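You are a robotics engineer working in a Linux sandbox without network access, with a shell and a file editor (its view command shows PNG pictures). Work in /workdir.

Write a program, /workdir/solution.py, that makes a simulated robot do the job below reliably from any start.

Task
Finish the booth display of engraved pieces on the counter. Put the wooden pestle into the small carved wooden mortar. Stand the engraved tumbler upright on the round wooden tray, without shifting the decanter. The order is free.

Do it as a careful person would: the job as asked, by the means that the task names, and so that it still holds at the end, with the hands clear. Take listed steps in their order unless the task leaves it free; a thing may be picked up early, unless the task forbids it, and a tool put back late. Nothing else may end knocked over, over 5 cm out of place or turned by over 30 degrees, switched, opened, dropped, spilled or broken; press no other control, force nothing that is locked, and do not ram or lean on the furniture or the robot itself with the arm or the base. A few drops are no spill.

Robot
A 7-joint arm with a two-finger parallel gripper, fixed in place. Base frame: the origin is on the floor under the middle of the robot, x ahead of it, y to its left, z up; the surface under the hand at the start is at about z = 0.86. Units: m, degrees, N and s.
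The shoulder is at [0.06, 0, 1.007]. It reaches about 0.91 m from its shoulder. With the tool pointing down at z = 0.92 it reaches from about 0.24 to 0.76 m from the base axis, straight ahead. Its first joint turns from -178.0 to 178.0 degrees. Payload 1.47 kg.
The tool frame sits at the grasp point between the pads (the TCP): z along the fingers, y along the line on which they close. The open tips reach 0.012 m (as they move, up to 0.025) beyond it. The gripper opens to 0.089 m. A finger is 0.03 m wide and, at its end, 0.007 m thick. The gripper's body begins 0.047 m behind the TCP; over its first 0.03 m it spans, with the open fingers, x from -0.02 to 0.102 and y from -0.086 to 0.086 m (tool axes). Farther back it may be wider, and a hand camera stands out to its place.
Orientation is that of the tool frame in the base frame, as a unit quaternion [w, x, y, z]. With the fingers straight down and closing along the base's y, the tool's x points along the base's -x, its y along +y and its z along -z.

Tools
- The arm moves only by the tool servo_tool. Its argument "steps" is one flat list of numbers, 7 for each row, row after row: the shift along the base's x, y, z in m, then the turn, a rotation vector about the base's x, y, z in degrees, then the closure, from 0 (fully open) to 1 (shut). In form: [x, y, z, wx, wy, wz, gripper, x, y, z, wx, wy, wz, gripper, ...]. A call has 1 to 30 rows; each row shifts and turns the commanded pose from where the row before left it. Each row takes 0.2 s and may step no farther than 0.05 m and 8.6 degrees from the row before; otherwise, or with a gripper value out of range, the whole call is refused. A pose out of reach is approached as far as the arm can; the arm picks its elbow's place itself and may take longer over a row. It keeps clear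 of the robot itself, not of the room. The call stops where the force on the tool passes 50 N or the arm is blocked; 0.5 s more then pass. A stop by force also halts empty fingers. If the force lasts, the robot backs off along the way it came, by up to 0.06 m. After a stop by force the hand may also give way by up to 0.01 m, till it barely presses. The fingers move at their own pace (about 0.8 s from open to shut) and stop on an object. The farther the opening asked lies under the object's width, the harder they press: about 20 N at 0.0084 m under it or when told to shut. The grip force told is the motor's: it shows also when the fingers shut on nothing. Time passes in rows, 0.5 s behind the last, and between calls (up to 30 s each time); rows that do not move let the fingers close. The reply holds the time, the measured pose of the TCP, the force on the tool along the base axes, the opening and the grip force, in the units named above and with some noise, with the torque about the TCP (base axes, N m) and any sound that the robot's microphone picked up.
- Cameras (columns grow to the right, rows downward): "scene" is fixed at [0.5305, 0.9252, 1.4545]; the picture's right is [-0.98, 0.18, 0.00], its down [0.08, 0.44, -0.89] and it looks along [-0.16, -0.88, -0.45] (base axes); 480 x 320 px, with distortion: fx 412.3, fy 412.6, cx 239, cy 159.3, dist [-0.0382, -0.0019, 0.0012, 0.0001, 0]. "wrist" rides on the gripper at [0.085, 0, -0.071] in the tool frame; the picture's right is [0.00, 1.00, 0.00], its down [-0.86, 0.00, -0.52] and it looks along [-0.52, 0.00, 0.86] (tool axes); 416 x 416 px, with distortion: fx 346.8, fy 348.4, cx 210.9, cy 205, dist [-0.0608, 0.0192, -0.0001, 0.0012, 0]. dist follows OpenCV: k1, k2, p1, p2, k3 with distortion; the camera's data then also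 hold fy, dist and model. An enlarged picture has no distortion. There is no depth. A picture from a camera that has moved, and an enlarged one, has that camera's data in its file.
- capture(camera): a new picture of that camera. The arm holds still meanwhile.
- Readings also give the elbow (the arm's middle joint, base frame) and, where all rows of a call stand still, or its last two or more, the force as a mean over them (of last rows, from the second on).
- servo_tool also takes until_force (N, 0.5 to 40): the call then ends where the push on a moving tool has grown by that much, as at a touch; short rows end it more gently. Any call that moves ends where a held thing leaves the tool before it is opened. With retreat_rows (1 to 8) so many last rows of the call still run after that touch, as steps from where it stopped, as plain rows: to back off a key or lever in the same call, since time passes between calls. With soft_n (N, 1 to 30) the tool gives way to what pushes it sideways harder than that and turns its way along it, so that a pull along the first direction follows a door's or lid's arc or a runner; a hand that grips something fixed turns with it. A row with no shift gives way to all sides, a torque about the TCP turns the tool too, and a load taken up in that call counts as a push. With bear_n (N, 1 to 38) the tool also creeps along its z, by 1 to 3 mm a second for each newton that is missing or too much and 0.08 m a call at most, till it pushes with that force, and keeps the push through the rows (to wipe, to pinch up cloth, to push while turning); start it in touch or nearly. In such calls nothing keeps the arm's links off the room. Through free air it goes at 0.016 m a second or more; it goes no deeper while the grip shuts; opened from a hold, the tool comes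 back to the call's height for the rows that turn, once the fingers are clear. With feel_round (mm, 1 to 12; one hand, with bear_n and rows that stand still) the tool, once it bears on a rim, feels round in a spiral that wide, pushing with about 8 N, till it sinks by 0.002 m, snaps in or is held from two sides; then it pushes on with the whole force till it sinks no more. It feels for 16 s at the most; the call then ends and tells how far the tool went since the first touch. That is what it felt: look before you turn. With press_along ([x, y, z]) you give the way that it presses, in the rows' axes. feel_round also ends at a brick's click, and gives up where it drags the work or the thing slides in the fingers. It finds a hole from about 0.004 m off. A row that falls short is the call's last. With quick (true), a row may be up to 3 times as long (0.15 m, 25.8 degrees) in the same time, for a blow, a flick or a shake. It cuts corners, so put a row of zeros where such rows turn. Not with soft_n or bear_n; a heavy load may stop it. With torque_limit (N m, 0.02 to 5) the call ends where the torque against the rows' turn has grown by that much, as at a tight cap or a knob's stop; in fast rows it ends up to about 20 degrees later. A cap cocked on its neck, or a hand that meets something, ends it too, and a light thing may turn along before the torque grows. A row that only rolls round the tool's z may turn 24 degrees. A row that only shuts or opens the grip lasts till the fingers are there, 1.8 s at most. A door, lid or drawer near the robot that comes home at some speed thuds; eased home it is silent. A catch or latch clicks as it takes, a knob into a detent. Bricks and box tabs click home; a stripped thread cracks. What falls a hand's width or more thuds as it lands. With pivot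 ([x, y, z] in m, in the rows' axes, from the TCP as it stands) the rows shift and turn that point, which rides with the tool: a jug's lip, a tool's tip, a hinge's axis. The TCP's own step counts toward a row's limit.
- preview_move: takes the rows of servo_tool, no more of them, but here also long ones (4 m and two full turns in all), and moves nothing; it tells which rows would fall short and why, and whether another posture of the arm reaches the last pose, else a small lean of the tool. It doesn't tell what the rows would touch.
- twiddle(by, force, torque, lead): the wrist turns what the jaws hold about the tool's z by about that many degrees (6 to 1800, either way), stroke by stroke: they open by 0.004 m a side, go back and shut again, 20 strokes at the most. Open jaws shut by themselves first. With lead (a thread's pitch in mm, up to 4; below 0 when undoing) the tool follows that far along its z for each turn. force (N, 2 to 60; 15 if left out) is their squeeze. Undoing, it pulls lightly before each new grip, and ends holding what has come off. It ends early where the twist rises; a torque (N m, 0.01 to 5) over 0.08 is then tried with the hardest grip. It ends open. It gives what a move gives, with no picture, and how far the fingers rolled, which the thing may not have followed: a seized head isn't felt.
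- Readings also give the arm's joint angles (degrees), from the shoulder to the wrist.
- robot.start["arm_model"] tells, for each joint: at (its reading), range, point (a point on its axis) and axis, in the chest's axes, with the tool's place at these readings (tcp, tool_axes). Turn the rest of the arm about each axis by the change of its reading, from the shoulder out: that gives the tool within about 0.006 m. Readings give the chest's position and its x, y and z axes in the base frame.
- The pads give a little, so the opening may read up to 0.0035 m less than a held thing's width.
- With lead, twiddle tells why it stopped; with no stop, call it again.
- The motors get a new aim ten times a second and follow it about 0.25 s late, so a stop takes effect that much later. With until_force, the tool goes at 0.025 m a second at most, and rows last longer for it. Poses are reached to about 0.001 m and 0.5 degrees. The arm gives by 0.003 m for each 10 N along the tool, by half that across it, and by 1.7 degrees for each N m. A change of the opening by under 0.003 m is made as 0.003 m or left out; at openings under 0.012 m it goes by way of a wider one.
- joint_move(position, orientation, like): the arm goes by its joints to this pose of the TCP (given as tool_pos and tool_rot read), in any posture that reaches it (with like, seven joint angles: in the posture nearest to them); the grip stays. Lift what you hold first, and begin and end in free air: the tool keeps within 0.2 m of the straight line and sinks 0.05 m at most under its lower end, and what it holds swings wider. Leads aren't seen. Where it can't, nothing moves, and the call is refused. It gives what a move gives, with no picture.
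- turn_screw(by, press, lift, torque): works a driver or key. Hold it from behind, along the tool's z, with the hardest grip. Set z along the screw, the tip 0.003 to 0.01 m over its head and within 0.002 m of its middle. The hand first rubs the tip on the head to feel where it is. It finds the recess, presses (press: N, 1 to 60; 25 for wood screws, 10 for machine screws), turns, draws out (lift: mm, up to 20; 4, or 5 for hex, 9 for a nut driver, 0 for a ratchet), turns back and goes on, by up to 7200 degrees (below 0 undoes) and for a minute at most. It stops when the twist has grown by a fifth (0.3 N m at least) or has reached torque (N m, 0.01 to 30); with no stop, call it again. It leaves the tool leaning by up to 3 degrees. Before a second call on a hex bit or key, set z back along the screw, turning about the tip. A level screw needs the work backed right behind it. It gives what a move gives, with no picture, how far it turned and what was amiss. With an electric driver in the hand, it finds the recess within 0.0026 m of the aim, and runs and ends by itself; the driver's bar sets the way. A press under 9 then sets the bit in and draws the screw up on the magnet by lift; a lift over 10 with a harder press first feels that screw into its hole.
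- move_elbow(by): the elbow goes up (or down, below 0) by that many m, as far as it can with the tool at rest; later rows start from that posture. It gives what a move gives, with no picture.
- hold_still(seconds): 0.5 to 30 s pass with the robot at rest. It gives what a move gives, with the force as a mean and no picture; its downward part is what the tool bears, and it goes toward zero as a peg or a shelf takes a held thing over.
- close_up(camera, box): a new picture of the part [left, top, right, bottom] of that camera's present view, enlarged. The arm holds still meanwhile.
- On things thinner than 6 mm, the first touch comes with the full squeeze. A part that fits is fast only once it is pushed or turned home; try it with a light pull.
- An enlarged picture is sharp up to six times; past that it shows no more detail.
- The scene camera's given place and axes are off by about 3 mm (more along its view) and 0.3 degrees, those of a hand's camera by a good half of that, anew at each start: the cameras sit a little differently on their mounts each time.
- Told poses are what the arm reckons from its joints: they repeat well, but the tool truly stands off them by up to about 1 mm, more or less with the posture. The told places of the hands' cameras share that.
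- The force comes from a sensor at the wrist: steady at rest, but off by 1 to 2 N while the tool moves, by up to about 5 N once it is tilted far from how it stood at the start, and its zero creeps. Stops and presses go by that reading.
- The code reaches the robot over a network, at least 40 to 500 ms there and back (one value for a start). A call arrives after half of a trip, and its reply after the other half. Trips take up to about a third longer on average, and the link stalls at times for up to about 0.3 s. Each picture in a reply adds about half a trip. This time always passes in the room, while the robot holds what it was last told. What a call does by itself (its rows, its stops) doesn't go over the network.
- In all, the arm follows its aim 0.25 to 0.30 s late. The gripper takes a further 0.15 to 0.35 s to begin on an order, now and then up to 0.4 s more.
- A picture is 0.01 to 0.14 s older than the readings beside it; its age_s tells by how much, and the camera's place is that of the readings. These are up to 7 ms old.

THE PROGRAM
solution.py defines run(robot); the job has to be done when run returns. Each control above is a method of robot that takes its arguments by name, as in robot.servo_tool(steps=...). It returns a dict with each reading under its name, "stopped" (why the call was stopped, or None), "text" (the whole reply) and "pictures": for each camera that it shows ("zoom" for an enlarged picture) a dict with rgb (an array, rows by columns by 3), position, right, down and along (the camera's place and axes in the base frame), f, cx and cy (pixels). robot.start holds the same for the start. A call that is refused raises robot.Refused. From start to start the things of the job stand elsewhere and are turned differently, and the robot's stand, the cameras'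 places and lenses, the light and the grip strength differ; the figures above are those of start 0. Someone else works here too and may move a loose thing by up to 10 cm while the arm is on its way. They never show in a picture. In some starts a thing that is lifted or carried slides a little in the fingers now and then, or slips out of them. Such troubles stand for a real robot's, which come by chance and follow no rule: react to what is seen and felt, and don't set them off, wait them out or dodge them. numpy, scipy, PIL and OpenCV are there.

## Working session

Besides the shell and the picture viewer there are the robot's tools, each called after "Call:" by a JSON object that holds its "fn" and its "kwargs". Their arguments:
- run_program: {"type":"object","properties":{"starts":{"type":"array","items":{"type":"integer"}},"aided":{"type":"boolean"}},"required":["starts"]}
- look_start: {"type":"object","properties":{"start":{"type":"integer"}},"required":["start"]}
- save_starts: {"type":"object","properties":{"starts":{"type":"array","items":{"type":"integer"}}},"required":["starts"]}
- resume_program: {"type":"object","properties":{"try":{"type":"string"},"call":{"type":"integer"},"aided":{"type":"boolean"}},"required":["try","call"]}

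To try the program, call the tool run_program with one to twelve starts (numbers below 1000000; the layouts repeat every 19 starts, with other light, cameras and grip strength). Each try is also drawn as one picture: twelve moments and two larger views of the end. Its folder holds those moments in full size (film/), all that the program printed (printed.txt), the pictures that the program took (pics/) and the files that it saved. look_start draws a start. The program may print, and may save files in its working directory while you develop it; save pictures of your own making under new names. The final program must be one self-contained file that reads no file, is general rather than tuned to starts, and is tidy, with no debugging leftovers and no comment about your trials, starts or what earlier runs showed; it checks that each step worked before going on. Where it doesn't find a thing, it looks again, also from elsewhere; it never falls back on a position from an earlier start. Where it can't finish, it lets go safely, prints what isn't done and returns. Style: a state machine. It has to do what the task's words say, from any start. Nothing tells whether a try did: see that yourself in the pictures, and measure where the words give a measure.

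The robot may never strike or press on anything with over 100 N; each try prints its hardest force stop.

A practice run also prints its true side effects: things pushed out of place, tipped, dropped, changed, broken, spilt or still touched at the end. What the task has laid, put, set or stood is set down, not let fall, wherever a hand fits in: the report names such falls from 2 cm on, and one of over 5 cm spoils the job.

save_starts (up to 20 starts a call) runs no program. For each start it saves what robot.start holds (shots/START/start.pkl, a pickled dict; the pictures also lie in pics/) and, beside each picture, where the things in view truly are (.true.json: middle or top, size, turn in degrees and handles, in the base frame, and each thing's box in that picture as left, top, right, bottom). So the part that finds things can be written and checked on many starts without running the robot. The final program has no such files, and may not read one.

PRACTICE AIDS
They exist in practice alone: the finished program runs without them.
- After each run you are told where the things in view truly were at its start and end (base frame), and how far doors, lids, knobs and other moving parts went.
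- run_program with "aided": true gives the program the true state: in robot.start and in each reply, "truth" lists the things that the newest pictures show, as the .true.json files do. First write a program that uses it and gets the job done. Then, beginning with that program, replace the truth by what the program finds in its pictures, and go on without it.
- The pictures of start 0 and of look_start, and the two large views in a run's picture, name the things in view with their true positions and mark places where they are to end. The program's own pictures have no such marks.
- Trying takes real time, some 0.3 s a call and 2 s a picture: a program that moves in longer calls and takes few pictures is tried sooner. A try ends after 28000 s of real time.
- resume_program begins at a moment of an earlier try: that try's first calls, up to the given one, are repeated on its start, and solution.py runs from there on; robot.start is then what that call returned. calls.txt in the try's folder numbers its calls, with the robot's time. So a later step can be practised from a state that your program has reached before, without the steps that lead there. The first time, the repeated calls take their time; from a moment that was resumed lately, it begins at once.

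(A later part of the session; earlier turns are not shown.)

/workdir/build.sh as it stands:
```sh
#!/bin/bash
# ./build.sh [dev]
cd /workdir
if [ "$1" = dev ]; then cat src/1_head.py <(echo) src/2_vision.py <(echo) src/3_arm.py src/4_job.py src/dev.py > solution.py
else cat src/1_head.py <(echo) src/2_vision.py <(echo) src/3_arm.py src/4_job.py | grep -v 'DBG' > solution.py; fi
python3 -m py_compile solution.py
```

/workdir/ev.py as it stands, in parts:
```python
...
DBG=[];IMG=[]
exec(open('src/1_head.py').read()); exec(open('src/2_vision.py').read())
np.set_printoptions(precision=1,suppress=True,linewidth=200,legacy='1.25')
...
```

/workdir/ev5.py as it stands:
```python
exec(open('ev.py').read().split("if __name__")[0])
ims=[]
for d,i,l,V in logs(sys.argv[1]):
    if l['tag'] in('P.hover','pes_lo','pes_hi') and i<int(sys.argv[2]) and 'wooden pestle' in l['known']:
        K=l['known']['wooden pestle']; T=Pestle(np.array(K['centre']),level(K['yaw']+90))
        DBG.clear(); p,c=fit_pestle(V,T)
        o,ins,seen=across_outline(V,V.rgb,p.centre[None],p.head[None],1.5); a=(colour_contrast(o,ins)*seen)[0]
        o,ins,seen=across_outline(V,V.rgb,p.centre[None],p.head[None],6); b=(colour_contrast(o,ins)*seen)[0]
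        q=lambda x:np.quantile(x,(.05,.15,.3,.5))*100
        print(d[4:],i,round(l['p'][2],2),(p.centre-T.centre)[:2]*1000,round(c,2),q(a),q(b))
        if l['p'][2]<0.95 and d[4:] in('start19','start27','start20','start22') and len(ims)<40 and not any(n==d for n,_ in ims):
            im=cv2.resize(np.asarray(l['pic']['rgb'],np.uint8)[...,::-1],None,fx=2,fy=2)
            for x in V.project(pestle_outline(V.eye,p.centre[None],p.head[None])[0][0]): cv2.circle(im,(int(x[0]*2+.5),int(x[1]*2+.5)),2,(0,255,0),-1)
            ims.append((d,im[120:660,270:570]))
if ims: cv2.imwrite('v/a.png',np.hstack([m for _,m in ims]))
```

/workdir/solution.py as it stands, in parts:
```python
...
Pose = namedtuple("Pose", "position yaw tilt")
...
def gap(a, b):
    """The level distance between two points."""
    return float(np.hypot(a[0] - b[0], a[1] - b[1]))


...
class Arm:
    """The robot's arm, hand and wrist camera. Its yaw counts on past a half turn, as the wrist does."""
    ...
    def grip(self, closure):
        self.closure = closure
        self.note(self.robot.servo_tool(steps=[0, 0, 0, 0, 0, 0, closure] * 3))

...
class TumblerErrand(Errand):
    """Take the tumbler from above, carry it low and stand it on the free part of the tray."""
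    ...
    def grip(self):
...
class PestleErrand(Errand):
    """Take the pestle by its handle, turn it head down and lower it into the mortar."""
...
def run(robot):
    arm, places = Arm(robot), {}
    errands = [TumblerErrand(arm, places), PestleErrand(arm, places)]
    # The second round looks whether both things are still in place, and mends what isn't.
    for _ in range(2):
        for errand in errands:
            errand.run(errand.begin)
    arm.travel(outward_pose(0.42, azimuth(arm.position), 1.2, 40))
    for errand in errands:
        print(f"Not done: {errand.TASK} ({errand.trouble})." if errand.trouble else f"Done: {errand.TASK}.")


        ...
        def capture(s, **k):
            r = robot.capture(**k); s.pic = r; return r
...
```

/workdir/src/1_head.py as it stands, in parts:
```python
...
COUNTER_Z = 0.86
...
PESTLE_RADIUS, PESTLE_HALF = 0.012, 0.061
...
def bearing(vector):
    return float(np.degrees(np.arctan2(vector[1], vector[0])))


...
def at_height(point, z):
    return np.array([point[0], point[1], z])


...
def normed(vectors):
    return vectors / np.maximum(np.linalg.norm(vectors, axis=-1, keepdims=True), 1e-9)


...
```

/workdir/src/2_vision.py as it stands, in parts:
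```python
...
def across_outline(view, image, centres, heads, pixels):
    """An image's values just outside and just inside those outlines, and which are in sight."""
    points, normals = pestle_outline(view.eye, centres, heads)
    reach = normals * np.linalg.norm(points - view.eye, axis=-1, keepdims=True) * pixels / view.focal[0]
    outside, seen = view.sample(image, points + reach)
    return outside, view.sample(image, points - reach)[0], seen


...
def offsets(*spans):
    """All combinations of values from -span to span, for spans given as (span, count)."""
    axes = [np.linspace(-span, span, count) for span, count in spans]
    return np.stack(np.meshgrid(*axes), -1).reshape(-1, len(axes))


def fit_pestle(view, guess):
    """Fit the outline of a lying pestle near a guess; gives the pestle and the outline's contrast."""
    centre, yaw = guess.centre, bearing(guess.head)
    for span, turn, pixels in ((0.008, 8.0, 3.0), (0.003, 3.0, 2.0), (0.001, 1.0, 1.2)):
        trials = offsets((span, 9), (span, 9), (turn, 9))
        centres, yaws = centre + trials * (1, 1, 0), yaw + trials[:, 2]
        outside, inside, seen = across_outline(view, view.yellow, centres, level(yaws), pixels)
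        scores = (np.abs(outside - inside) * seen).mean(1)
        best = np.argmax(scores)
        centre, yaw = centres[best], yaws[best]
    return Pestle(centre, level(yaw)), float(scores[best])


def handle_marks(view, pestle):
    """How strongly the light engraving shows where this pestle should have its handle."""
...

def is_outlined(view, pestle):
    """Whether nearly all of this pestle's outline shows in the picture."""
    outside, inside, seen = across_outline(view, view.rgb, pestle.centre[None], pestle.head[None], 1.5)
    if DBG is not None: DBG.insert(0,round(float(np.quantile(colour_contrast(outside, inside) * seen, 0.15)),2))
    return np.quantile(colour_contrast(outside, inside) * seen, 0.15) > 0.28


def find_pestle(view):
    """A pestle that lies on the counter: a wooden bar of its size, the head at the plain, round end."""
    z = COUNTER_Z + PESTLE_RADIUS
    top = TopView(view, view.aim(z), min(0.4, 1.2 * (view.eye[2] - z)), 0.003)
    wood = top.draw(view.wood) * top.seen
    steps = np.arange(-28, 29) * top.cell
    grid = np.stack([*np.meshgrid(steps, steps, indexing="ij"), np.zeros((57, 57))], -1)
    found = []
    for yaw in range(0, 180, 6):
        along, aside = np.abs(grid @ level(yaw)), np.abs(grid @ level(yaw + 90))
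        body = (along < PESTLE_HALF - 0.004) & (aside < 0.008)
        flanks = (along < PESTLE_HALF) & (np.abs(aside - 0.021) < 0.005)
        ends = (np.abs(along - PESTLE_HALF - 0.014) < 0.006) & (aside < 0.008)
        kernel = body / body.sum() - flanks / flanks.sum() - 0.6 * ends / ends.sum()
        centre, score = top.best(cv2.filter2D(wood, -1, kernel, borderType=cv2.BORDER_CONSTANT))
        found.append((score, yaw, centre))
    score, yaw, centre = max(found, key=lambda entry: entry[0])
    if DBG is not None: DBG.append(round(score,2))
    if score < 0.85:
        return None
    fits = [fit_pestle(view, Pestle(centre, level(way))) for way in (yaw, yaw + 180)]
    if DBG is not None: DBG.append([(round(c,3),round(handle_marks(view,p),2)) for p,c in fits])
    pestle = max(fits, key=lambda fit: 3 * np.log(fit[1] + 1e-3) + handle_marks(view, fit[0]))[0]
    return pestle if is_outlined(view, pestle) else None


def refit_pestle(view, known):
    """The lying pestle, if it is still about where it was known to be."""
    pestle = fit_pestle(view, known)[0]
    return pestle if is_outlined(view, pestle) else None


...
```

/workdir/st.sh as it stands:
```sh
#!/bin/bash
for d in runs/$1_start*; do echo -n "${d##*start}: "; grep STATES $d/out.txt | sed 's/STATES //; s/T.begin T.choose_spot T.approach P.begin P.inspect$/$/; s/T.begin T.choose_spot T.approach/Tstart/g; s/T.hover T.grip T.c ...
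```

View /workdir/v/a.png

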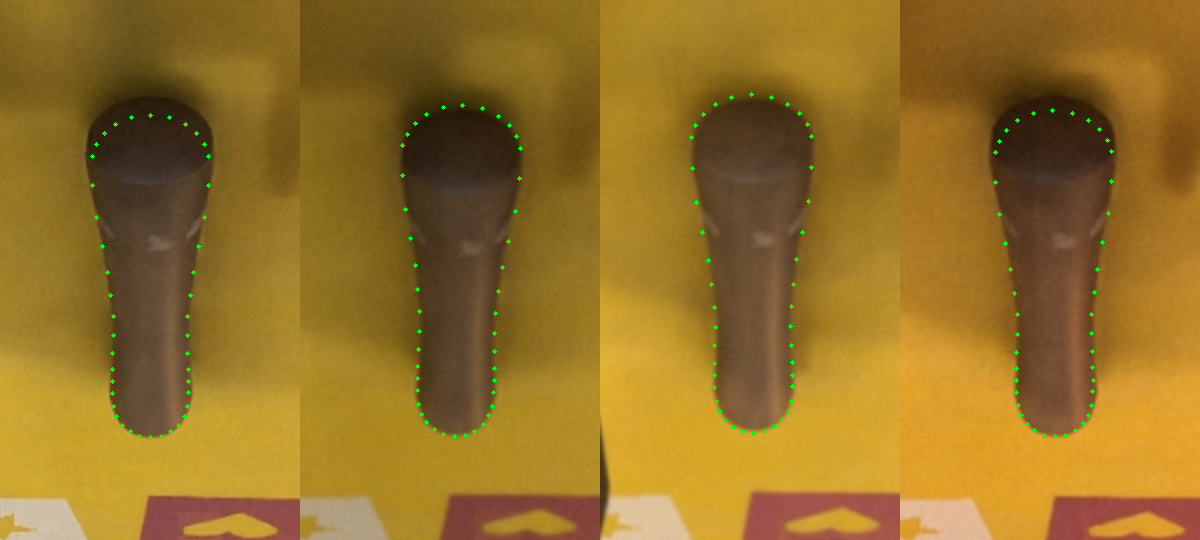

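```bash
cd /workdir && python3 - <<'E'
s=open('src/2_vision.py').read()
s=s.replace('''    centre, yaw = guess.centre, bearing(guess.head)
    for span, turn, pixels in ((0.008, 8.0, 3.0), (0.003, 3.0, 2.0), (0.001, 1.0, 1.2)):
        trials = offsets((span, 9), (span, 9), (turn, 9))
        centres, yaws = centre + trials * (1, 1, 0), yaw + trials[:, 2]
''','''    centre, yaw = at_height(guess.centre, COUNTER_Z + PESTLE_RADIUS), bearing(guess.head)
    ray = normed(centre - view.eye)
    for span, turn, pixels in ((0.008, 8.0, 3.0), (0.003, 3.0, 2.0), (0.001, 1.0, 1.2)):
        trials = offsets((span, 9), (span, 9), (turn, 9), (min(span, 0.003), 3))
        centres, yaws = centre + trials[:, :3] * (1, 1, 0) + trials[:, 3:] * ray, yaw + trials[:, 2]
''')
s=s.replace('''def is_outlined(view, pestle):
    """Whether nearly all of this pestle's outline shows in the picture."""
    outside, inside, seen = across_outline(view, view.rgb, pestle.centre[None], pestle.head[None], 1.5)''','''def is_outlined(view, pestle, pixels):
    """Whether nearly all of this pestle's outline shows in the picture, to within so many pixels."""
    outside, inside, seen = across_outline(view, view.rgb, pestle.centre[None], pestle.head[None], pixels)''')
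s=s.replace('''handle_marks(view, fit[0]))[0]
    return pestle if is_outlined(view, pestle) else None''','''handle_marks(view, fit[0]))[0]
    return pestle if is_outlined(view, pestle, 1.5) else None''')
s=s.replace('''known)[0]
    return pestle if is_outlined(view, pestle) else None''','''known)[0]
    return pestle if is_outlined(view, pestle, 4.0) else None''')
open('src/2_vision.py','w').write(s)
E
python3 ev5.py 'runs/009*' 30 | cut -c1-100; python3 ev.py pes 'runs/00[67]*'
```

```text
start19 25 1.03 [-2.5  2. ] 0.33 [38.4 45.7 56.5 69.6] [49.2 52.3 57.1 72. ]
start19 26 0.94 [-3.3  1.6] 0.34 [35.7 38.8 48.3 58.2] [48.4 53.  64.3 75.3]
start19 28 1.03 [-3.3  2. ] 0.32 [40.5 48.1 57.  69.9] [49.8 52.2 56.1 70.9]
start19 29 0.94 [-3.1  1.6] 0.34 [35.2 38.3 46.4 60.9] [48.6 53.3 64.3 76.6]
start20 22 1.03 [-1. -5.] 0.25 [34.1 40.5 47.9 53.5] [46.8 56.4 61.6 72.3]
start20 23 0.94 [-0.7 -3.6] 0.27 [32.2 35.2 41.7 53.8] [50.  56.1 62.4 67.2]
start21 24 1.03 [-0.4  0.3] 0.31 [42.  51.8 56.7 64.4] [47.5 54.1 59.4 69.1]
start21 25 0.94 [-1.5  0.5] 0.33 [35.9 40.2 47.4 56.7] [49.2 52.8 61.7 77.5]
start22 24 1.03 [-0.6  1.8] 0.27 [31.8 37.  43.9 52.2] [49.1 56.7 59.8 65.4]
start22 25 0.94 [-1.3  2.2] 0.3 [30.7 33.  38.3 47.6] [48.9 56.6 60.7 71.6]
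start23 21 1.03 [-0.8 -2.7] 0.3 [38.5 48.1 56.3 67.4] [48.4 56.1 60.9 68.4]
start23 22 0.94 [-1.8 -3.6] 0.35 [37.4 43.4 50.2 65.4] [51.5 55.6 65.7 77.1]
start25 29 1.03 [-1.  -1.5] 0.3 [43.4 54.1 59.5 70.3] [48.9 55.7 60.7 69.1]
start26 24 1.03 [-2.5  2. ] 0.29 [42.5 46.3 58.8 70.1] [51.4 55.6 60.4 65.7]
start26 25 0.94 [-3.3  2. ] 0.33 [36.3 42.7 52.9 59.4] [53.3 56.5 63.8 75.5]
start27 25 1.03 [-1.5 -2. ] 0.28 [43.9 52.1 58.7 65.1] [49.1 55.7 61.8 72.5]
start27 26 0.94 [-2.2 -2.2] 0.31 [41.5 46.8 49.4 59.5] [45.2 53.2 63.  76.1]
start27 28 1.03 [-1.  -1.7] 0.27 [41.2 48.7 53.8 63.4] [48.6 55.3 60.5 69.3]
start27 29 0.94 [-2.2 -2.2] 0.31 [33.7 42.7 50.6 60.3] [47.9 54.4 64.8 75. ]
start28 23 1.03 [-2.8 -2.5] 0.28 [41.5 45.5 51.4 61.8] [43.  53.8 59.8 68. ]
start28 24 0.94 [-3.  -2.5] 0.31 [35.4 37.6 45.  54.9] [48.5 53.9 60.3 74.1]
start30 23 1.03 [-3.5 -0.5] 0.29 [37.8 40.5 46.5 57.2] [51.1 54.8 61.3 66.3]
start30 24 0.94 [-4.1 -0.8] 0.31 [30.2 34.7 41.5 51.2] [50.7 53.6 62.8 72.1]
miss 007_start1 22 pes_lo [0.76]
miss 007_start13 22 pes_lo [0.8]
miss 007_start6 22 pes_lo [0.8]
miss 007_start8 8 tum_hi [0.2, 0.96, [(0.247, 0.17), (0.251, 0.04)]]
miss 007_start8 24 pes_lo [0.84]
miss 007_start9 22 pes_lo [0.81]
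survey found 17 miss 0 err mean/max [ 1.8 -0.9] [5.1 6.2] minscore 0.44 maxneg 0.8 []
far found 0 miss 0 maxneg 0.81 []
tray found 0 miss 0 maxneg 0.82 []
tum_hi found 1 miss 1 err mean/max [1.9 2.1] [1.9 2.1] minscore 0.38 maxneg 0.76 []
mortar found 0 miss 0 maxneg 0.76 []
pes_far found 10 miss 0 err mean/max [ 2.  -1.5] [4.3 4.2] minscore 0.5 maxneg None []
pes_hi found 10 miss 0 err mean/max [ 2.2 -0.5] [4.2 2.4] minscore 0.34 maxneg None []
pes_lo found 4 miss 5 err mean/max [ 2.3 -1.6] [5.4 3.1] minscore 0.38 maxneg None []
44.498979568481445
```

```bash
cd /workdir && grep -v '^   ->' runs/009_start25/out.txt | sed "s/('mortar[^)]*)//; s/('pestle[^)]*)//" | grep -v dbg | cut -c1-140 | awk '/T.carry/{f=1} f{print; n++} n>24{exit}'; grep -v '^   ->' runs/009_start29/out.txt | sed "s/('mortar[^)]*)//; s/('pestle[^)]*)//" | cut -c1-140 | awk '/T.approach/{f=1} f{print; n++} n>56{exit}'
```

```text
T.carry
    29.8 [0.2997, 0.2268, 0.9529] 109 35 F [-0.1, 0.3, -2.6] w 0.0726 24.5 [  26  -30   -4  153   39   61 -106] 
    look 11   ('tumbler', [0.299, 0.229, 0.926], 87.0, 1)
    31.6 [0.3109, 0.2371, 0.9532] 105 35 F [1.2, 0.7, 0.9] w 0.0745 1.1 [  27  -29   -2  152   40   58 -103] stopped in row 5: the force on 
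    look 12   ('tumbler', [0.312, 0.24, 0.909], 79.0, 0)
T.set_down
    32.8 [0.3101, 0.2367, 0.953] 105 35 F [0.5, 0.4, 0.6] w 0.0714 25.1 [  27  -29   -2  152   40   58 -103] stopped in row 2: the force on 
T.release
    34.6 [0.3101, 0.2367, 0.953] 105 35 F [0.1, 0.0, 0.0] w 0.0889 0.1 [  27  -29   -2  152   40   58 -103] 
    35.8 [0.3104, 0.236, 1.0062] 105 35 F [-0.1, 0.1, -0.2] w 0.0889 0.1 [ 26 -33  -2 147  37  65 -97] 
T.inspect
    look 13   ('tumbler', [0.309, 0.239, 0.909], 79.0, 0)
T.hover
    36.7 [0.3083, 0.2372, 0.9936] 106 35 F [-0.1, 0.0, 0.0] w 0.0889 0.0 [ 26 -32  -3 148  38  64 -99] 
    look 14   ('tumbler', [0.309, 0.239, 0.909], 79.0, 0)
T.grip
    39.8 [0.3088, 0.2376, 0.9339] 106 35 F [0.3, 0.2, 0.4] w 0.0889 0.1 [  28  -27   -3  154   42   55 -106] 
    look 15   ('tumbler', [0.309, 0.239, 0.909], 79.0, 0)
    41.8 [0.3091, 0.2376, 0.9342] 106 35 F [0.3, 0.2, 0.8] w 0.0718 25.1 [  28  -27   -3  154   42   55 -106] 
    look 16   ('tumbler', [0.309, 0.239, 0.909], 79.0, 0)
T.carry
    43.4 [0.3091, 0.2376, 0.9515] 106 35 F [-0.2, 0.1, -3.0] w 0.0718 24.9 [  28  -28   -3  152   40   58 -104] 
    look 17   ('tumbler', [0.308, 0.239, 0.927], 79.0, 1)
    46.3 [0.3473, 0.2698, 0.9517] 96 35 F [-0.3, 0.2, -3.0] w 0.0718 24.9 [ 28 -22   1 148  45  48 -96] 
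    look 18   ('tumbler', [0.347, 0.271, 0.927], 70.0, 0)
T.approach
    28.6 [0.355, 0.1322, 1.1405] 90 35 F [-0.9, 0.3, 0.0] w 0.0889 0.0 [ 20 -37 -14 128  26  84 -84] 
    29.5 [0.3565, 0.1333, 1.1197] 90 35 F [-0.7, 0.3, -0.1] w 0.0889 0.1 [ 20 -37 -14 131  26  81 -85] 
    look 8   ('tumbler', [0.355, 0.134, 0.909], -58.0, 0)
T.hover
    31.8 [0.3547, 0.1341, 0.9933] 90 35 F [-0.9, 0.2, 0.0] w 0.0889 0.0 [ 21 -36 -16 150  29  63 -96] 
    look 9   ('tumbler', [0.385, 0.06, 0.909], -52.0, 0)
      dbg [0.0]
T.approach
    34.4 [0.3543, 0.1342, 1.0396] 90 35 F [-0.8, 0.2, 0.0] w 0.0889 0.0 [ 20 -38 -15 144  28  70 -92] 
    35.9 [0.355, 0.1335, 1.1204] 91 35 F [-1.0, 0.3, -0.1] w 0.0889 0.0 [ 20 -37 -14 131  26  81 -86] 
    look 10   ('tumbler', [0.385, 0.06, 0.909], -52.0, 0)
      dbg [0.29]
T.hover
    39.0 [0.3853, 0.0617, 0.9944] 76 35 F [-0.7, 0.5, -0.1] w 0.0889 0.1 [ 13 -36 -20 150  26  61 -92] 
    look 11   ('tumbler', [0.385, 0.06, 0.909], -52.0, 0)
T.grip
    42.7 [0.3849, 0.0596, 0.9349] 76 35 F [-0.5, 0.2, 0.0] w 0.0889 0.1 [  15  -31  -23  156   30   52 -100] 
    look 12   ('tumbler', [0.385, 0.06, 0.909], -52.0, 0)
      dbg [[0.98, 0.97, 0.62, 0.46, 0.29]]
    45.5 [0.3848, 0.0597, 0.935] 76 35 F [-0.7, 0.1, 0.1] w 0.0722 19.2 [  15  -31  -23  156   30   52 -100] 
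    look 13   ('tumbler', [0.385, 0.06, 0.909], -52.0, 0)
      dbg [[0.98, 0.98, 0.52, 0.43, 0.27]]
T.carry
    47.4 [0.385, 0.0603, 0.9532] 75 35 F [-0.9, 0.2, -3.3] w 0.0722 20.5 [ 14 -34 -22 154  28  54 -97] 
    look 14   ('tumbler', [0.385, 0.06, 0.927], -52.0, 0)
      dbg [[1.0, 0.98, 0.62, 0.49, 0.34]]
    50.8 [0.4311, 0.0403, 0.9533] 63 35 F [-0.9, 0.4, -3.2] w 0.0722 19.3 [ 13 -27 -21 151  32  47 -90] 
    look 15   ('tumbler', [0.431, 0.04, 0.927], -64.0, 1)
      dbg [[1.0, 0.98, 0.62, 0.33, 0.33]]
    53.8 [0.463, 0.0277, 0.9538] 53 35 F [-0.7, 0.6, 0.2] w 0.0733 0.3 [ 13 -24 -20 149  35  40 -85] stopped in row 10: the force on the too
    look 16   ('tumbler', [0.464, 0.026, 0.914], -73.0, 3)
      dbg [[0.67, 0.92, 0.91, 0.84, 0.62]]
T.set_down
    55.6 [0.4628, 0.0278, 0.9534] 52 35 F [-0.6, -0.6, -1.6] w 0.0725 19.3 [ 13 -24 -20 150  36  38 -84] stopped in row 3: the force on the 
T.release
    57.4 [0.4629, 0.028, 0.9535] 52 35 F [-1.3, 1.0, 0.6] w 0.0889 0.4 [ 13 -24 -20 150  35  39 -84] 
    58.8 [0.4628, 0.0271, 1.006] 52 35 F [-0.5, -0.1, 0.2] w 0.0889 0.0 [ 10 -28 -17 145  30  47 -77] 
T.inspect
    look 17   ('tumbler', [0.455, 0.027, 0.913], -73.0, 7)
T.hover
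    60.1 [0.4537, 0.0256, 0.9945] 57 35 F [-0.7, 0.1, 0.0] w 0.0889 0.0 [ 11 -28 -20 146  30  48 -82] 
    look 18   ('tumbler', [0.455, 0.027, 0.913], -73.0, 7)
    61.4 [0.4493, 0.0266, 0.993] 57 35 F [-0.7, 0.3, 0.0] w 0.0889 0.1 [ 11 -28 -20 146  30  49 -83] 
    look 19   ('tumbler', [0.455, 0.027, 0.913], -73.0, 7)
T.grip
    65.0 [0.4498, 0.0275, 0.9345] 58 35 F [-1.0, 0.0, 0.2] w 0.0889 0.1 [ 15 -23 -23 151  36  41 -91] 
    look 20   ('tumbler', [0.455, 0.027, 0.913], -73.0, 7)
      dbg [[0.95, 0.84, 0.48, 0.39, 0.0]]
    67.9 [0.4501, 0.027, 0.9361] 58 35 F [-0.4, 0.5, 2.9] w 0.0745 19.3 [ 15 -23 -23 151  36  41 -91] 
    look 21   ('tumbler', [0.452, 0.029, 0.913], -71.0, 4)
      dbg [[0.93, 0.98, 0.57, 0.41, 0.33]]
T.carry
    70.4 [0.4497, 0.0276, 0.9526] 58 35 F [-0.9, 0.4, -3.2] w 0.0722 20.3 [ 14 -25 -22 150  34  44 -89] 
    look 22   ('tumbler', [0.451, 0.03, 0.928], -71.0, 2)
      dbg [[0.98, 0.98, 0.61, 0.38, 0.36]]
    73.8 [0.4963, 0.0091, 0.9557] 42 35 F [-0.7, 0.4, -3.1] w 0.0722 20.5 [ 13 -20 -19 147  38  32 -77] 
```

```bash
cd /workdir && cat > mv.py <<'E'
import glob,pickle,sys,numpy as np
for d in sorted(glob.glob(f'runs/{sys.argv[1]}_start*')):
    L=pickle.load(open(d+'/log.pkl','rb')); o=[]
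    for n,tag in(('engraved tumbler','T.grip'),('wooden pestle','P.hover'),('wooden mortar','P.face_mortar')):
        P=[np.array(l['truth'][n]['centre']) for l in L if n in l['truth']]
        Q=[np.array(l['known'][n]['centre']) for l in L if l['tag']==tag and n in l['known']]
        if P and Q: o.append('%s %.3f'%(n.split()[1],np.linalg.norm((Q[0 if tag=='T.grip' else -1]-P[0])[:2])))
    H=[((np.array(l['truth']['wooden pestle']['centre'])-l['p'])@l['R']*1000).round() for l in L if l['tag']=='P.face_mortar' and 'wooden pestle' in l['truth']]
    H2=[round((l['truth']['engraved tumbler']['centre'][2]-l['p'][2])*1000) for l in L if l['tag']=='T.carry']
    print(d[9:],*o,H[:1],H2)
E
python3 mv.py 009
```

```text
start19 tumbler 0.000 pestle 0.000 [] [-24, -24, -25, -25, -24, -30, -29, -29, -30, -29]
start20 tumbler 0.065 pestle 0.000 mortar 0.000 [array([-35.,  -1.,  36.])] [-25, -24, -25, -24, -24, -23, -24]
start21 tumbler 0.000 pestle 0.000 mortar 0.000 [array([-32.,   0.,  34.])] [-27, -26, -27, -26, -26, -27, -27, -30, -30]
start22 tumbler 0.000 pestle 0.000 mortar 0.000 [array([-35.,   0.,  36.])] [-26, -26, -25, -25, -26, -26, -26, -26, -26]
start23 tumbler 0.000 pestle 0.000 mortar 0.000 [array([-34.,   1.,  35.])] [-26, -27, -27, -27, -27, -27, -27]
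start24 tumbler 0.000 pestle 0.000 mortar 0.000 [array([-35.,   1.,  36.])] [-25, -26, -25, -25, -26, -26, -27, -26]
start25 tumbler 0.000 pestle 0.000 mortar 0.000 [array([-33.,  -1.,  38.])] [-27, -44, -24, -25, -25, -26, -30, -30, -30, -29, -29]
start26 tumbler 0.000 pestle 0.000 mortar 0.000 [array([-36.,  -1.,  35.])] [-26, -25, -25, -25, -26, -26, -26, -25, -26]
start27 tumbler 0.071 pestle 0.000 mortar 0.000 [array([-32.,   0.,  35.])] [-25, -26, -25, -28, -27, -27, -28, -27]
start28 tumbler 0.000 pestle 0.000 mortar 0.000 [array([-35.,  -1.,  36.])] [-25, -25, -25, -25, -25, -25, -25, -26, -25]
start29 tumbler 0.080 pestle 0.000 mortar 0.000 [array([-31.,   0.,  38.])] [-26, -26, -40, -25, -26, -25, -25, -26, -25, -26]
start30 tumbler 0.000 pestle 0.000 mortar 0.000 [array([-37.,  -0.,  37.])] [-25, -25, -26, -26, -25, -25, -26, -25, -25]
```

```bash
cd /workdir && ./build.sh dev && sed -i 's/errands = \[TumblerErrand(arm, places), PestleErrand(arm, places)\]/errands = [PestleErrand(arm, places), TumblerErrand(arm, places)]/' solution.py && grep -n "errands = " solution.py
```

```text
966:    errands = [PestleErrand(arm, places), TumblerErrand(arm, places)]
```

Call:
{"fn": "run_program", "kwargs": {"starts": [8,25,29,19,27], "aided": true}}

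```text
start 8: the program ran to its end; ended at 142 s after 94 calls; force stops 0; side effects: none; picture: runs/010_start8/film.png
truly, at the start (base frame, m): wooden pestle middle [0.049, 0.431, 0.872], turned -45.0 degrees; wooden mortar middle [0.262, 0.719, 0.912], turned 148.0 degrees; engraved tumbler middle [0.288, 0.292, 0.909], turned 12.0 degrees; wooden tray top [0.631, 0.494, 0.872], turned -45.0 degrees; slate coaster middle [0.394, 0.409, 0.862], turned -47.0 degrees; wooden coaster middle [0.495, 0.311, 0.862], turned -42.0 degrees
truly, at the end (base frame, m): wooden pestle middle [0.258, 0.704, 0.953], turned 150.0 degrees; wooden mortar middle [0.262, 0.719, 0.912], turned 148.0 degrees; engraved tumbler middle [0.592, 0.463, 0.921], turned -59.0 degrees; wooden tray top [0.631, 0.494, 0.872], turned -45.0 degrees; wooden coaster middle [0.495, 0.311, 0.862], turned -42.0 degrees; slate coaster middle [0.394, 0.409, 0.862], turned -47.0 degrees; glass tile middle [0.601, 0.212, 0.862], turned -47.0 degrees; glass stopper middle [0.694, 0.548, 1.087], turned -65.0 degrees; star stencil middle [0.286, 0.541, 0.86], turned -42.0 degrees
truly, parts that move: top left drawer unit drawer slides from 0 (shut) to 475 (open) mm: 0 at the start, 0 to 0 on the way, 0 at the end; left counter cupboard door turns from 0 (shut) to 108 (open) degrees: 0 at the start, 0 to 0 on the way, 0 at the end; red turn button turns from 0 (shut) to 90 (open) degrees: -0 at the start, -0 to -0 on the way, -0 at the end; first string upper planter turns from 0 (shut) to 12 (open) degrees: -0 at the start, -0 to -0 on the way, -0 at the end; first string lowest planter turns from 0 (shut) to 12 (open) degrees: 0 at the start, 0 to 0 on the way, 0 at the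 end; first string lower planter turns from 0 (shut) to 12 (open) degrees: 0 at the start, 0 to 0 on the way, 0 at the end; second string lower planter turns from 0 (shut) to 12 (open) degrees: 0 at the start, 0 to 0 on the way, 0 at the end
Done: putting the pestle into the mortar.
Done: standing the tumbler on the tray.

start 25: the program ran to its end; ended at 140 s after 95 calls; force stops 0; side effects: none; picture: runs/010_start25/film.png
truly, at the start (base frame, m): wooden pestle middle [0.049, 0.431, 0.872], turned -45.0 degrees; wooden mortar middle [0.351, 0.688, 0.912], turned -132.0 degrees; engraved tumbler middle [0.3, 0.229, 0.909], turned 86.0 degrees; wooden tray top [0.631, 0.494, 0.872], turned -45.0 degrees
truly, at the end (base frame, m): wooden pestle middle [0.345, 0.674, 0.954], turned 144.0 degrees; wooden mortar middle [0.351, 0.688, 0.912], turned -133.0 degrees; engraved tumbler middle [0.589, 0.457, 0.921], turned 19.0 degrees; wooden tray top [0.631, 0.494, 0.872], turned -45.0 degrees; wooden coaster middle [0.495, 0.311, 0.862], turned -42.0 degrees; slate coaster middle [0.395, 0.409, 0.862], turned -47.0 degrees; glass tile middle [0.601, 0.212, 0.862], turned -47.0 degrees; glass stopper middle [0.694, 0.548, 1.087], turned -65.0 degrees; star stencil middle [0.286, 0.541, 0.86], turned -42.0 degrees
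truly, parts that move: top left drawer unit drawer slides from 0 (shut) to 475 (open) mm: 0 at the start, 0 to 0 on the way, 0 at the end; left counter cupboard door turns from 0 (shut) to 108 (open) degrees: 0 at the start, 0 to 0 on the way, 0 at the end; red turn button turns from 0 (shut) to 90 (open) degrees: -0 at the start, -0 to -0 on the way, -0 at the end; first string upper planter turns from 0 (shut) to 12 (open) degrees: -0 at the start, -0 to -0 on the way, -0 at the end; first string lowest planter turns from 0 (shut) to 12 (open) degrees: 0 at the start, 0 to 0 on the way, 0 at the end; first string lower planter turns from 0 (shut) to 12 (open) degrees: 0 at the start, 0 to 0 on the way, 0 at the end; second string lower planter turns from 0 (shut) to 12 (open) degrees: 0 at the start, 0 to 0 on the way, 0 at the end
Done: putting the pestle into the mortar.
Done: standing the tumbler on the tray.

start 29: the program ran to its end; ended at 160 s after 96 calls; force stops 0; side effects: none; picture: runs/010_start29/film.png
truly, at the start (base frame, m): wooden pestle middle [0.289, 0.27, 0.872], turned -90.0 degrees; wooden mortar middle [0.71, 0.328, 0.912], turned -90.0 degrees; engraved tumbler middle [0.355, 0.134, 0.909], turned -58.0 degrees; wooden tray top [0.745, -0.097, 0.872], turned -90.0 degrees
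truly, at the end (base frame, m): wooden pestle middle [0.697, 0.319, 0.954], turned 110.0 degrees; wooden mortar middle [0.71, 0.328, 0.912], turned -90.0 degrees; engraved tumbler middle [0.691, -0.086, 0.921], turned -154.0 degrees; wooden tray top [0.745, -0.097, 0.872], turned -90.0 degrees; slate coaster middle [0.518, 0.01, 0.862], turned -92.0 degrees; wooden coaster middle [0.52, -0.13, 0.862], turned -87.0 degrees; glass stopper middle [0.828, -0.104, 1.087], turned -110.0 degrees; glass tile middle [0.525, -0.275, 0.862], turned -92.0 degrees; star stencil middle [0.535, 0.18, 0.86], turned -87.0 degrees; wooden tray middle [0.745, -0.097, 0.871], turned -138.0 degrees; glass decanter middle [0.828, -0.104, 0.974], turned -110.0 degrees
truly, parts that move: top left drawer unit drawer slides from 0 (shut) to 475 (open) mm: 0 at the start, 0 to 0 on the way, 0 at the end; left counter cupboard door turns from 0 (shut) to 108 (open) degrees: 0 at the start, 0 to 0 on the way, 0 at the end; lamp knob turns from 0 (shut) to 90 (open) degrees: 90 at the start, 90 to 90 on the way, 90 at the end; first string upper planter turns from 0 (shut) to 12 (open) degrees: -0 at the start, -0 to -0 on the way, -0 at the end; red turn button turns from 0 (shut) to 90 (open) degrees: -0 at the start, -0 to -0 on the way, -0 at the end; first string lowest planter turns from 0 (shut) to 12 (open) degrees: 0 at the start, 0 to 0 on the way, 0 at the end; first string lower planter turns from 0 (shut) to 12 (open) degrees: 0 at the start, 0 to 0 on the way, 0 at the end; second string lower planter turns from 0 (shut) to 12 (open) degrees: 0 at the start, 0 to 0 on the way, 0 at the end
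Done: putting the pestle into the mortar.
Done: standing the tumbler on the tray.

start 19: the program ran to its end; ended at 189 s after 122 calls; force stops 0; side effects: none; picture: runs/010_start19/film.png
truly, at the start (base frame, m): wooden pestle middle [0.289, 0.27, 0.872], turned -90.0 degrees; wooden mortar middle [0.673, 0.22, 0.912], turned -41.0 degrees; engraved tumbler middle [0.317, 0.1, 0.909], turned 73.0 degrees; wooden tray top [0.745, -0.097, 0.872], turned -90.0 degrees; wooden coaster middle [0.52, -0.13, 0.862], turned -87.0 degrees; glass tile middle [0.525, -0.275, 0.862], turned -92.0 degrees; slate coaster middle [0.518, 0.01, 0.862], turned -92.0 degrees
truly, at the end (base frame, m): wooden pestle middle [0.659, 0.215, 0.953], turned 105.0 degrees; wooden mortar middle [0.673, 0.22, 0.912], turned -41.0 degrees; engraved tumbler middle [0.693, -0.091, 0.921], turned -35.0 degrees; wooden tray top [0.745, -0.097, 0.872], turned -90.0 degrees; slate coaster middle [0.518, 0.01, 0.862], turned -92.0 degrees; wooden coaster middle [0.52, -0.13, 0.862], turned -87.0 degrees; glass stopper middle [0.828, -0.104, 1.087], turned -110.0 degrees; glass tile middle [0.525, -0.275, 0.862], turned -92.0 degrees; star stencil middle [0.535, 0.18, 0.86], turned -87.0 degrees; wooden tray middle [0.745, -0.097, 0.871], turned -138.0 degrees; glass decanter middle [0.828, -0.104, 0.974], turned -110.0 degrees
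truly, parts that move: top left drawer unit drawer slides from 0 (shut) to 475 (open) mm: 0 at the start, 0 to 0 on the way, 0 at the end; left counter cupboard door turns from 0 (shut) to 108 (open) degrees: 0 at the start, 0 to 0 on the way, 0 at the end; second string upper planter turns from 0 (shut) to 12 (open) degrees: 0 at the start, 0 to 0 on the way, 0 at the end; red turn button turns from 0 (shut) to 90 (open) degrees: -0 at the start, -0 to -0 on the way, -0 at the end; first string lower planter turns from 0 (shut) to 12 (open) degrees: 0 at the start, 0 to 0 on the way, 0 at the end; second string lower planter turns from 0 (shut) to 12 (open) degrees: 0 at the start, 0 to 0 on the way, 0 at the end
Done: putting the pestle into the mortar.
Done: standing the tumbler on the tray.

start 27: the program ran to its end; ended at 152 s after 98 calls; force stops 0; side effects: none; picture: runs/010_start27/film.png
truly, at the start (base frame, m): wooden pestle middle [0.049, 0.431, 0.872], turned -45.0 degrees; wooden mortar middle [0.262, 0.719, 0.912], turned 148.0 degrees; engraved tumbler middle [0.288, 0.292, 0.909], turned 12.0 degrees; wooden tray top [0.631, 0.494, 0.872], turned -45.0 degrees
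truly, at the end (base frame, m): wooden pestle middle [0.257, 0.705, 0.953], turned 161.0 degrees; wooden mortar middle [0.262, 0.719, 0.912], turned 148.0 degrees; engraved tumbler middle [0.587, 0.474, 0.921], turned -56.0 degrees; wooden tray top [0.631, 0.494, 0.872], turned -45.0 degrees; wooden coaster middle [0.495, 0.311, 0.862], turned -42.0 degrees; slate coaster middle [0.395, 0.409, 0.862], turned -47.0 degrees; glass tile middle [0.601, 0.212, 0.862], turned -47.0 degrees; glass stopper middle [0.694, 0.548, 1.087], turned -65.0 degrees; star stencil middle [0.286, 0.541, 0.86], turned -42.0 degrees
truly, parts that move: top left drawer unit drawer slides from 0 (shut) to 475 (open) mm: 0 at the start, 0 to 0 on the way, 0 at the end; left counter cupboard door turns from 0 (shut) to 108 (open) degrees: 0 at the start, 0 to 0 on the way, 0 at the end; red turn button turns from 0 (shut) to 90 (open) degrees: -0 at the start, -0 to -0 on the way, -0 at the end; first string upper planter turns from 0 (shut) to 12 (open) degrees: -0 at the start, -0 to -0 on the way, -0 at the end; first string lowest planter turns from 0 (shut) to 12 (open) degrees: 0 at the start, 0 to 0 on the way, 0 at the end; first string lower planter turns from 0 (shut) to 12 (open) degrees: 0 at the start, 0 to 0 on the way, 0 at the end; second string lower planter turns from 0 (shut) to 12 (open) degrees: 0 at the start, 0 to 0 on the way, 0 at the end
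Done: putting the pestle into the mortar.
Done: standing the tumbler on the tray.
```

```bash
cd /workdir && ./st.sh 010; python3 mv.py 010
```

```text
19: Pstart PAIM PUT Tstart TRIP TRIP TRIP Pstart Tstart
25: Pstart PAIM PUT Tstart TRIP Pstart Tstart
27: Pstart PAIM PUT Tstart TRIP Pstart Tstart
29: Pstart PAIM PUT Tstart TRIP Pstart Tstart
8: Pstart PAIM PUT Tstart TRIP Pstart Tstart
start19 tumbler 0.000 pestle 0.000 mortar 0.000 [array([-36.,   0.,  36.])] [-25, -25, -25, -44, -25, -40, -25, -26, -25, -26, -25, -25, -26]
start25 tumbler 0.000 pestle 0.000 mortar 0.000 [array([-34.,  -1.,  35.])] [-26, -27, -27, -26, -26, -26, -26, -26, -26]
start27 tumbler 0.063 pestle 0.000 mortar 0.000 [array([-35.,  -0.,  36.])] [-26, -25, -25, -25, -25, -26, -26, -25]
start29 tumbler 0.021 pestle 0.000 mortar 0.000 [array([-33.,  -1.,  36.])] [-25, -26, -25, -25, -25, -25, -25, -25, -25]
start8 tumbler 0.000 pestle 0.000 mortar 0.000 [array([-33.,  -0.,  36.])] [-26, -26, -25, -26, -26, -26, -27, -26]
```

```bash
cd /workdir && cat > src/hook_rim.py <<'E'

_run2 = run
def run(robot):
    h = int(abs(robot.start['tool_pos'][0] * 1e4 + robot.start['joint angles'][0] * 10))
    target = LO + (HI - LO) * ((h * 0.6180339) % 1); done = []
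    move = Arm.move; init = TumblerErrand.__init__; me = []
    def init2(self, *a): init(self, *a); me.append(self)
    TumblerErrand.__init__ = init2
    def move2(self, goal, **k):
        tray = me[0].places.get('tray')
        if not done and self.closure == 1 and tray is not None and gap(goal.position, tray) < target < gap(self.position, tray):
            done.append(1); a, b = gap(self.position, tray), gap(goal.position, tray); f = (a - target) / (a - b)
            move(self, Pose(self.position + f * (goal.position - self.position), self.yaw + f * (goal.yaw - self.yaw), goal.tilt), **k)
            self.closure = 0.145
            move(self, Pose(self.position + 0.012 * normed(goal.position - self.position), self.yaw, goal.tilt), step=0.003)
            r = robot.capture(camera='wrist'); t = [t for t in r['truth'] if t['name'] == 'engraved tumbler']
            self.grip(1)
            r = robot.capture(camera='wrist'); u = [t for t in r['truth'] if t['name'] == 'engraved tumbler']
            print('slip at %.3f' % target, [(round(gap(x['centre'], tray), 3), x['centre'][2], x['tilt']) for x in t + u], self.opening)
            return False
        return move(self, goal, **k)
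    Arm.move = move2
    PestleErrand.begin = lambda self: None
    _run2(robot)
E
./build.sh dev; (echo "LO,HI=0.115,0.195"; cat src/hook_rim.py) >> solution.py
```

```text
(no output)
```

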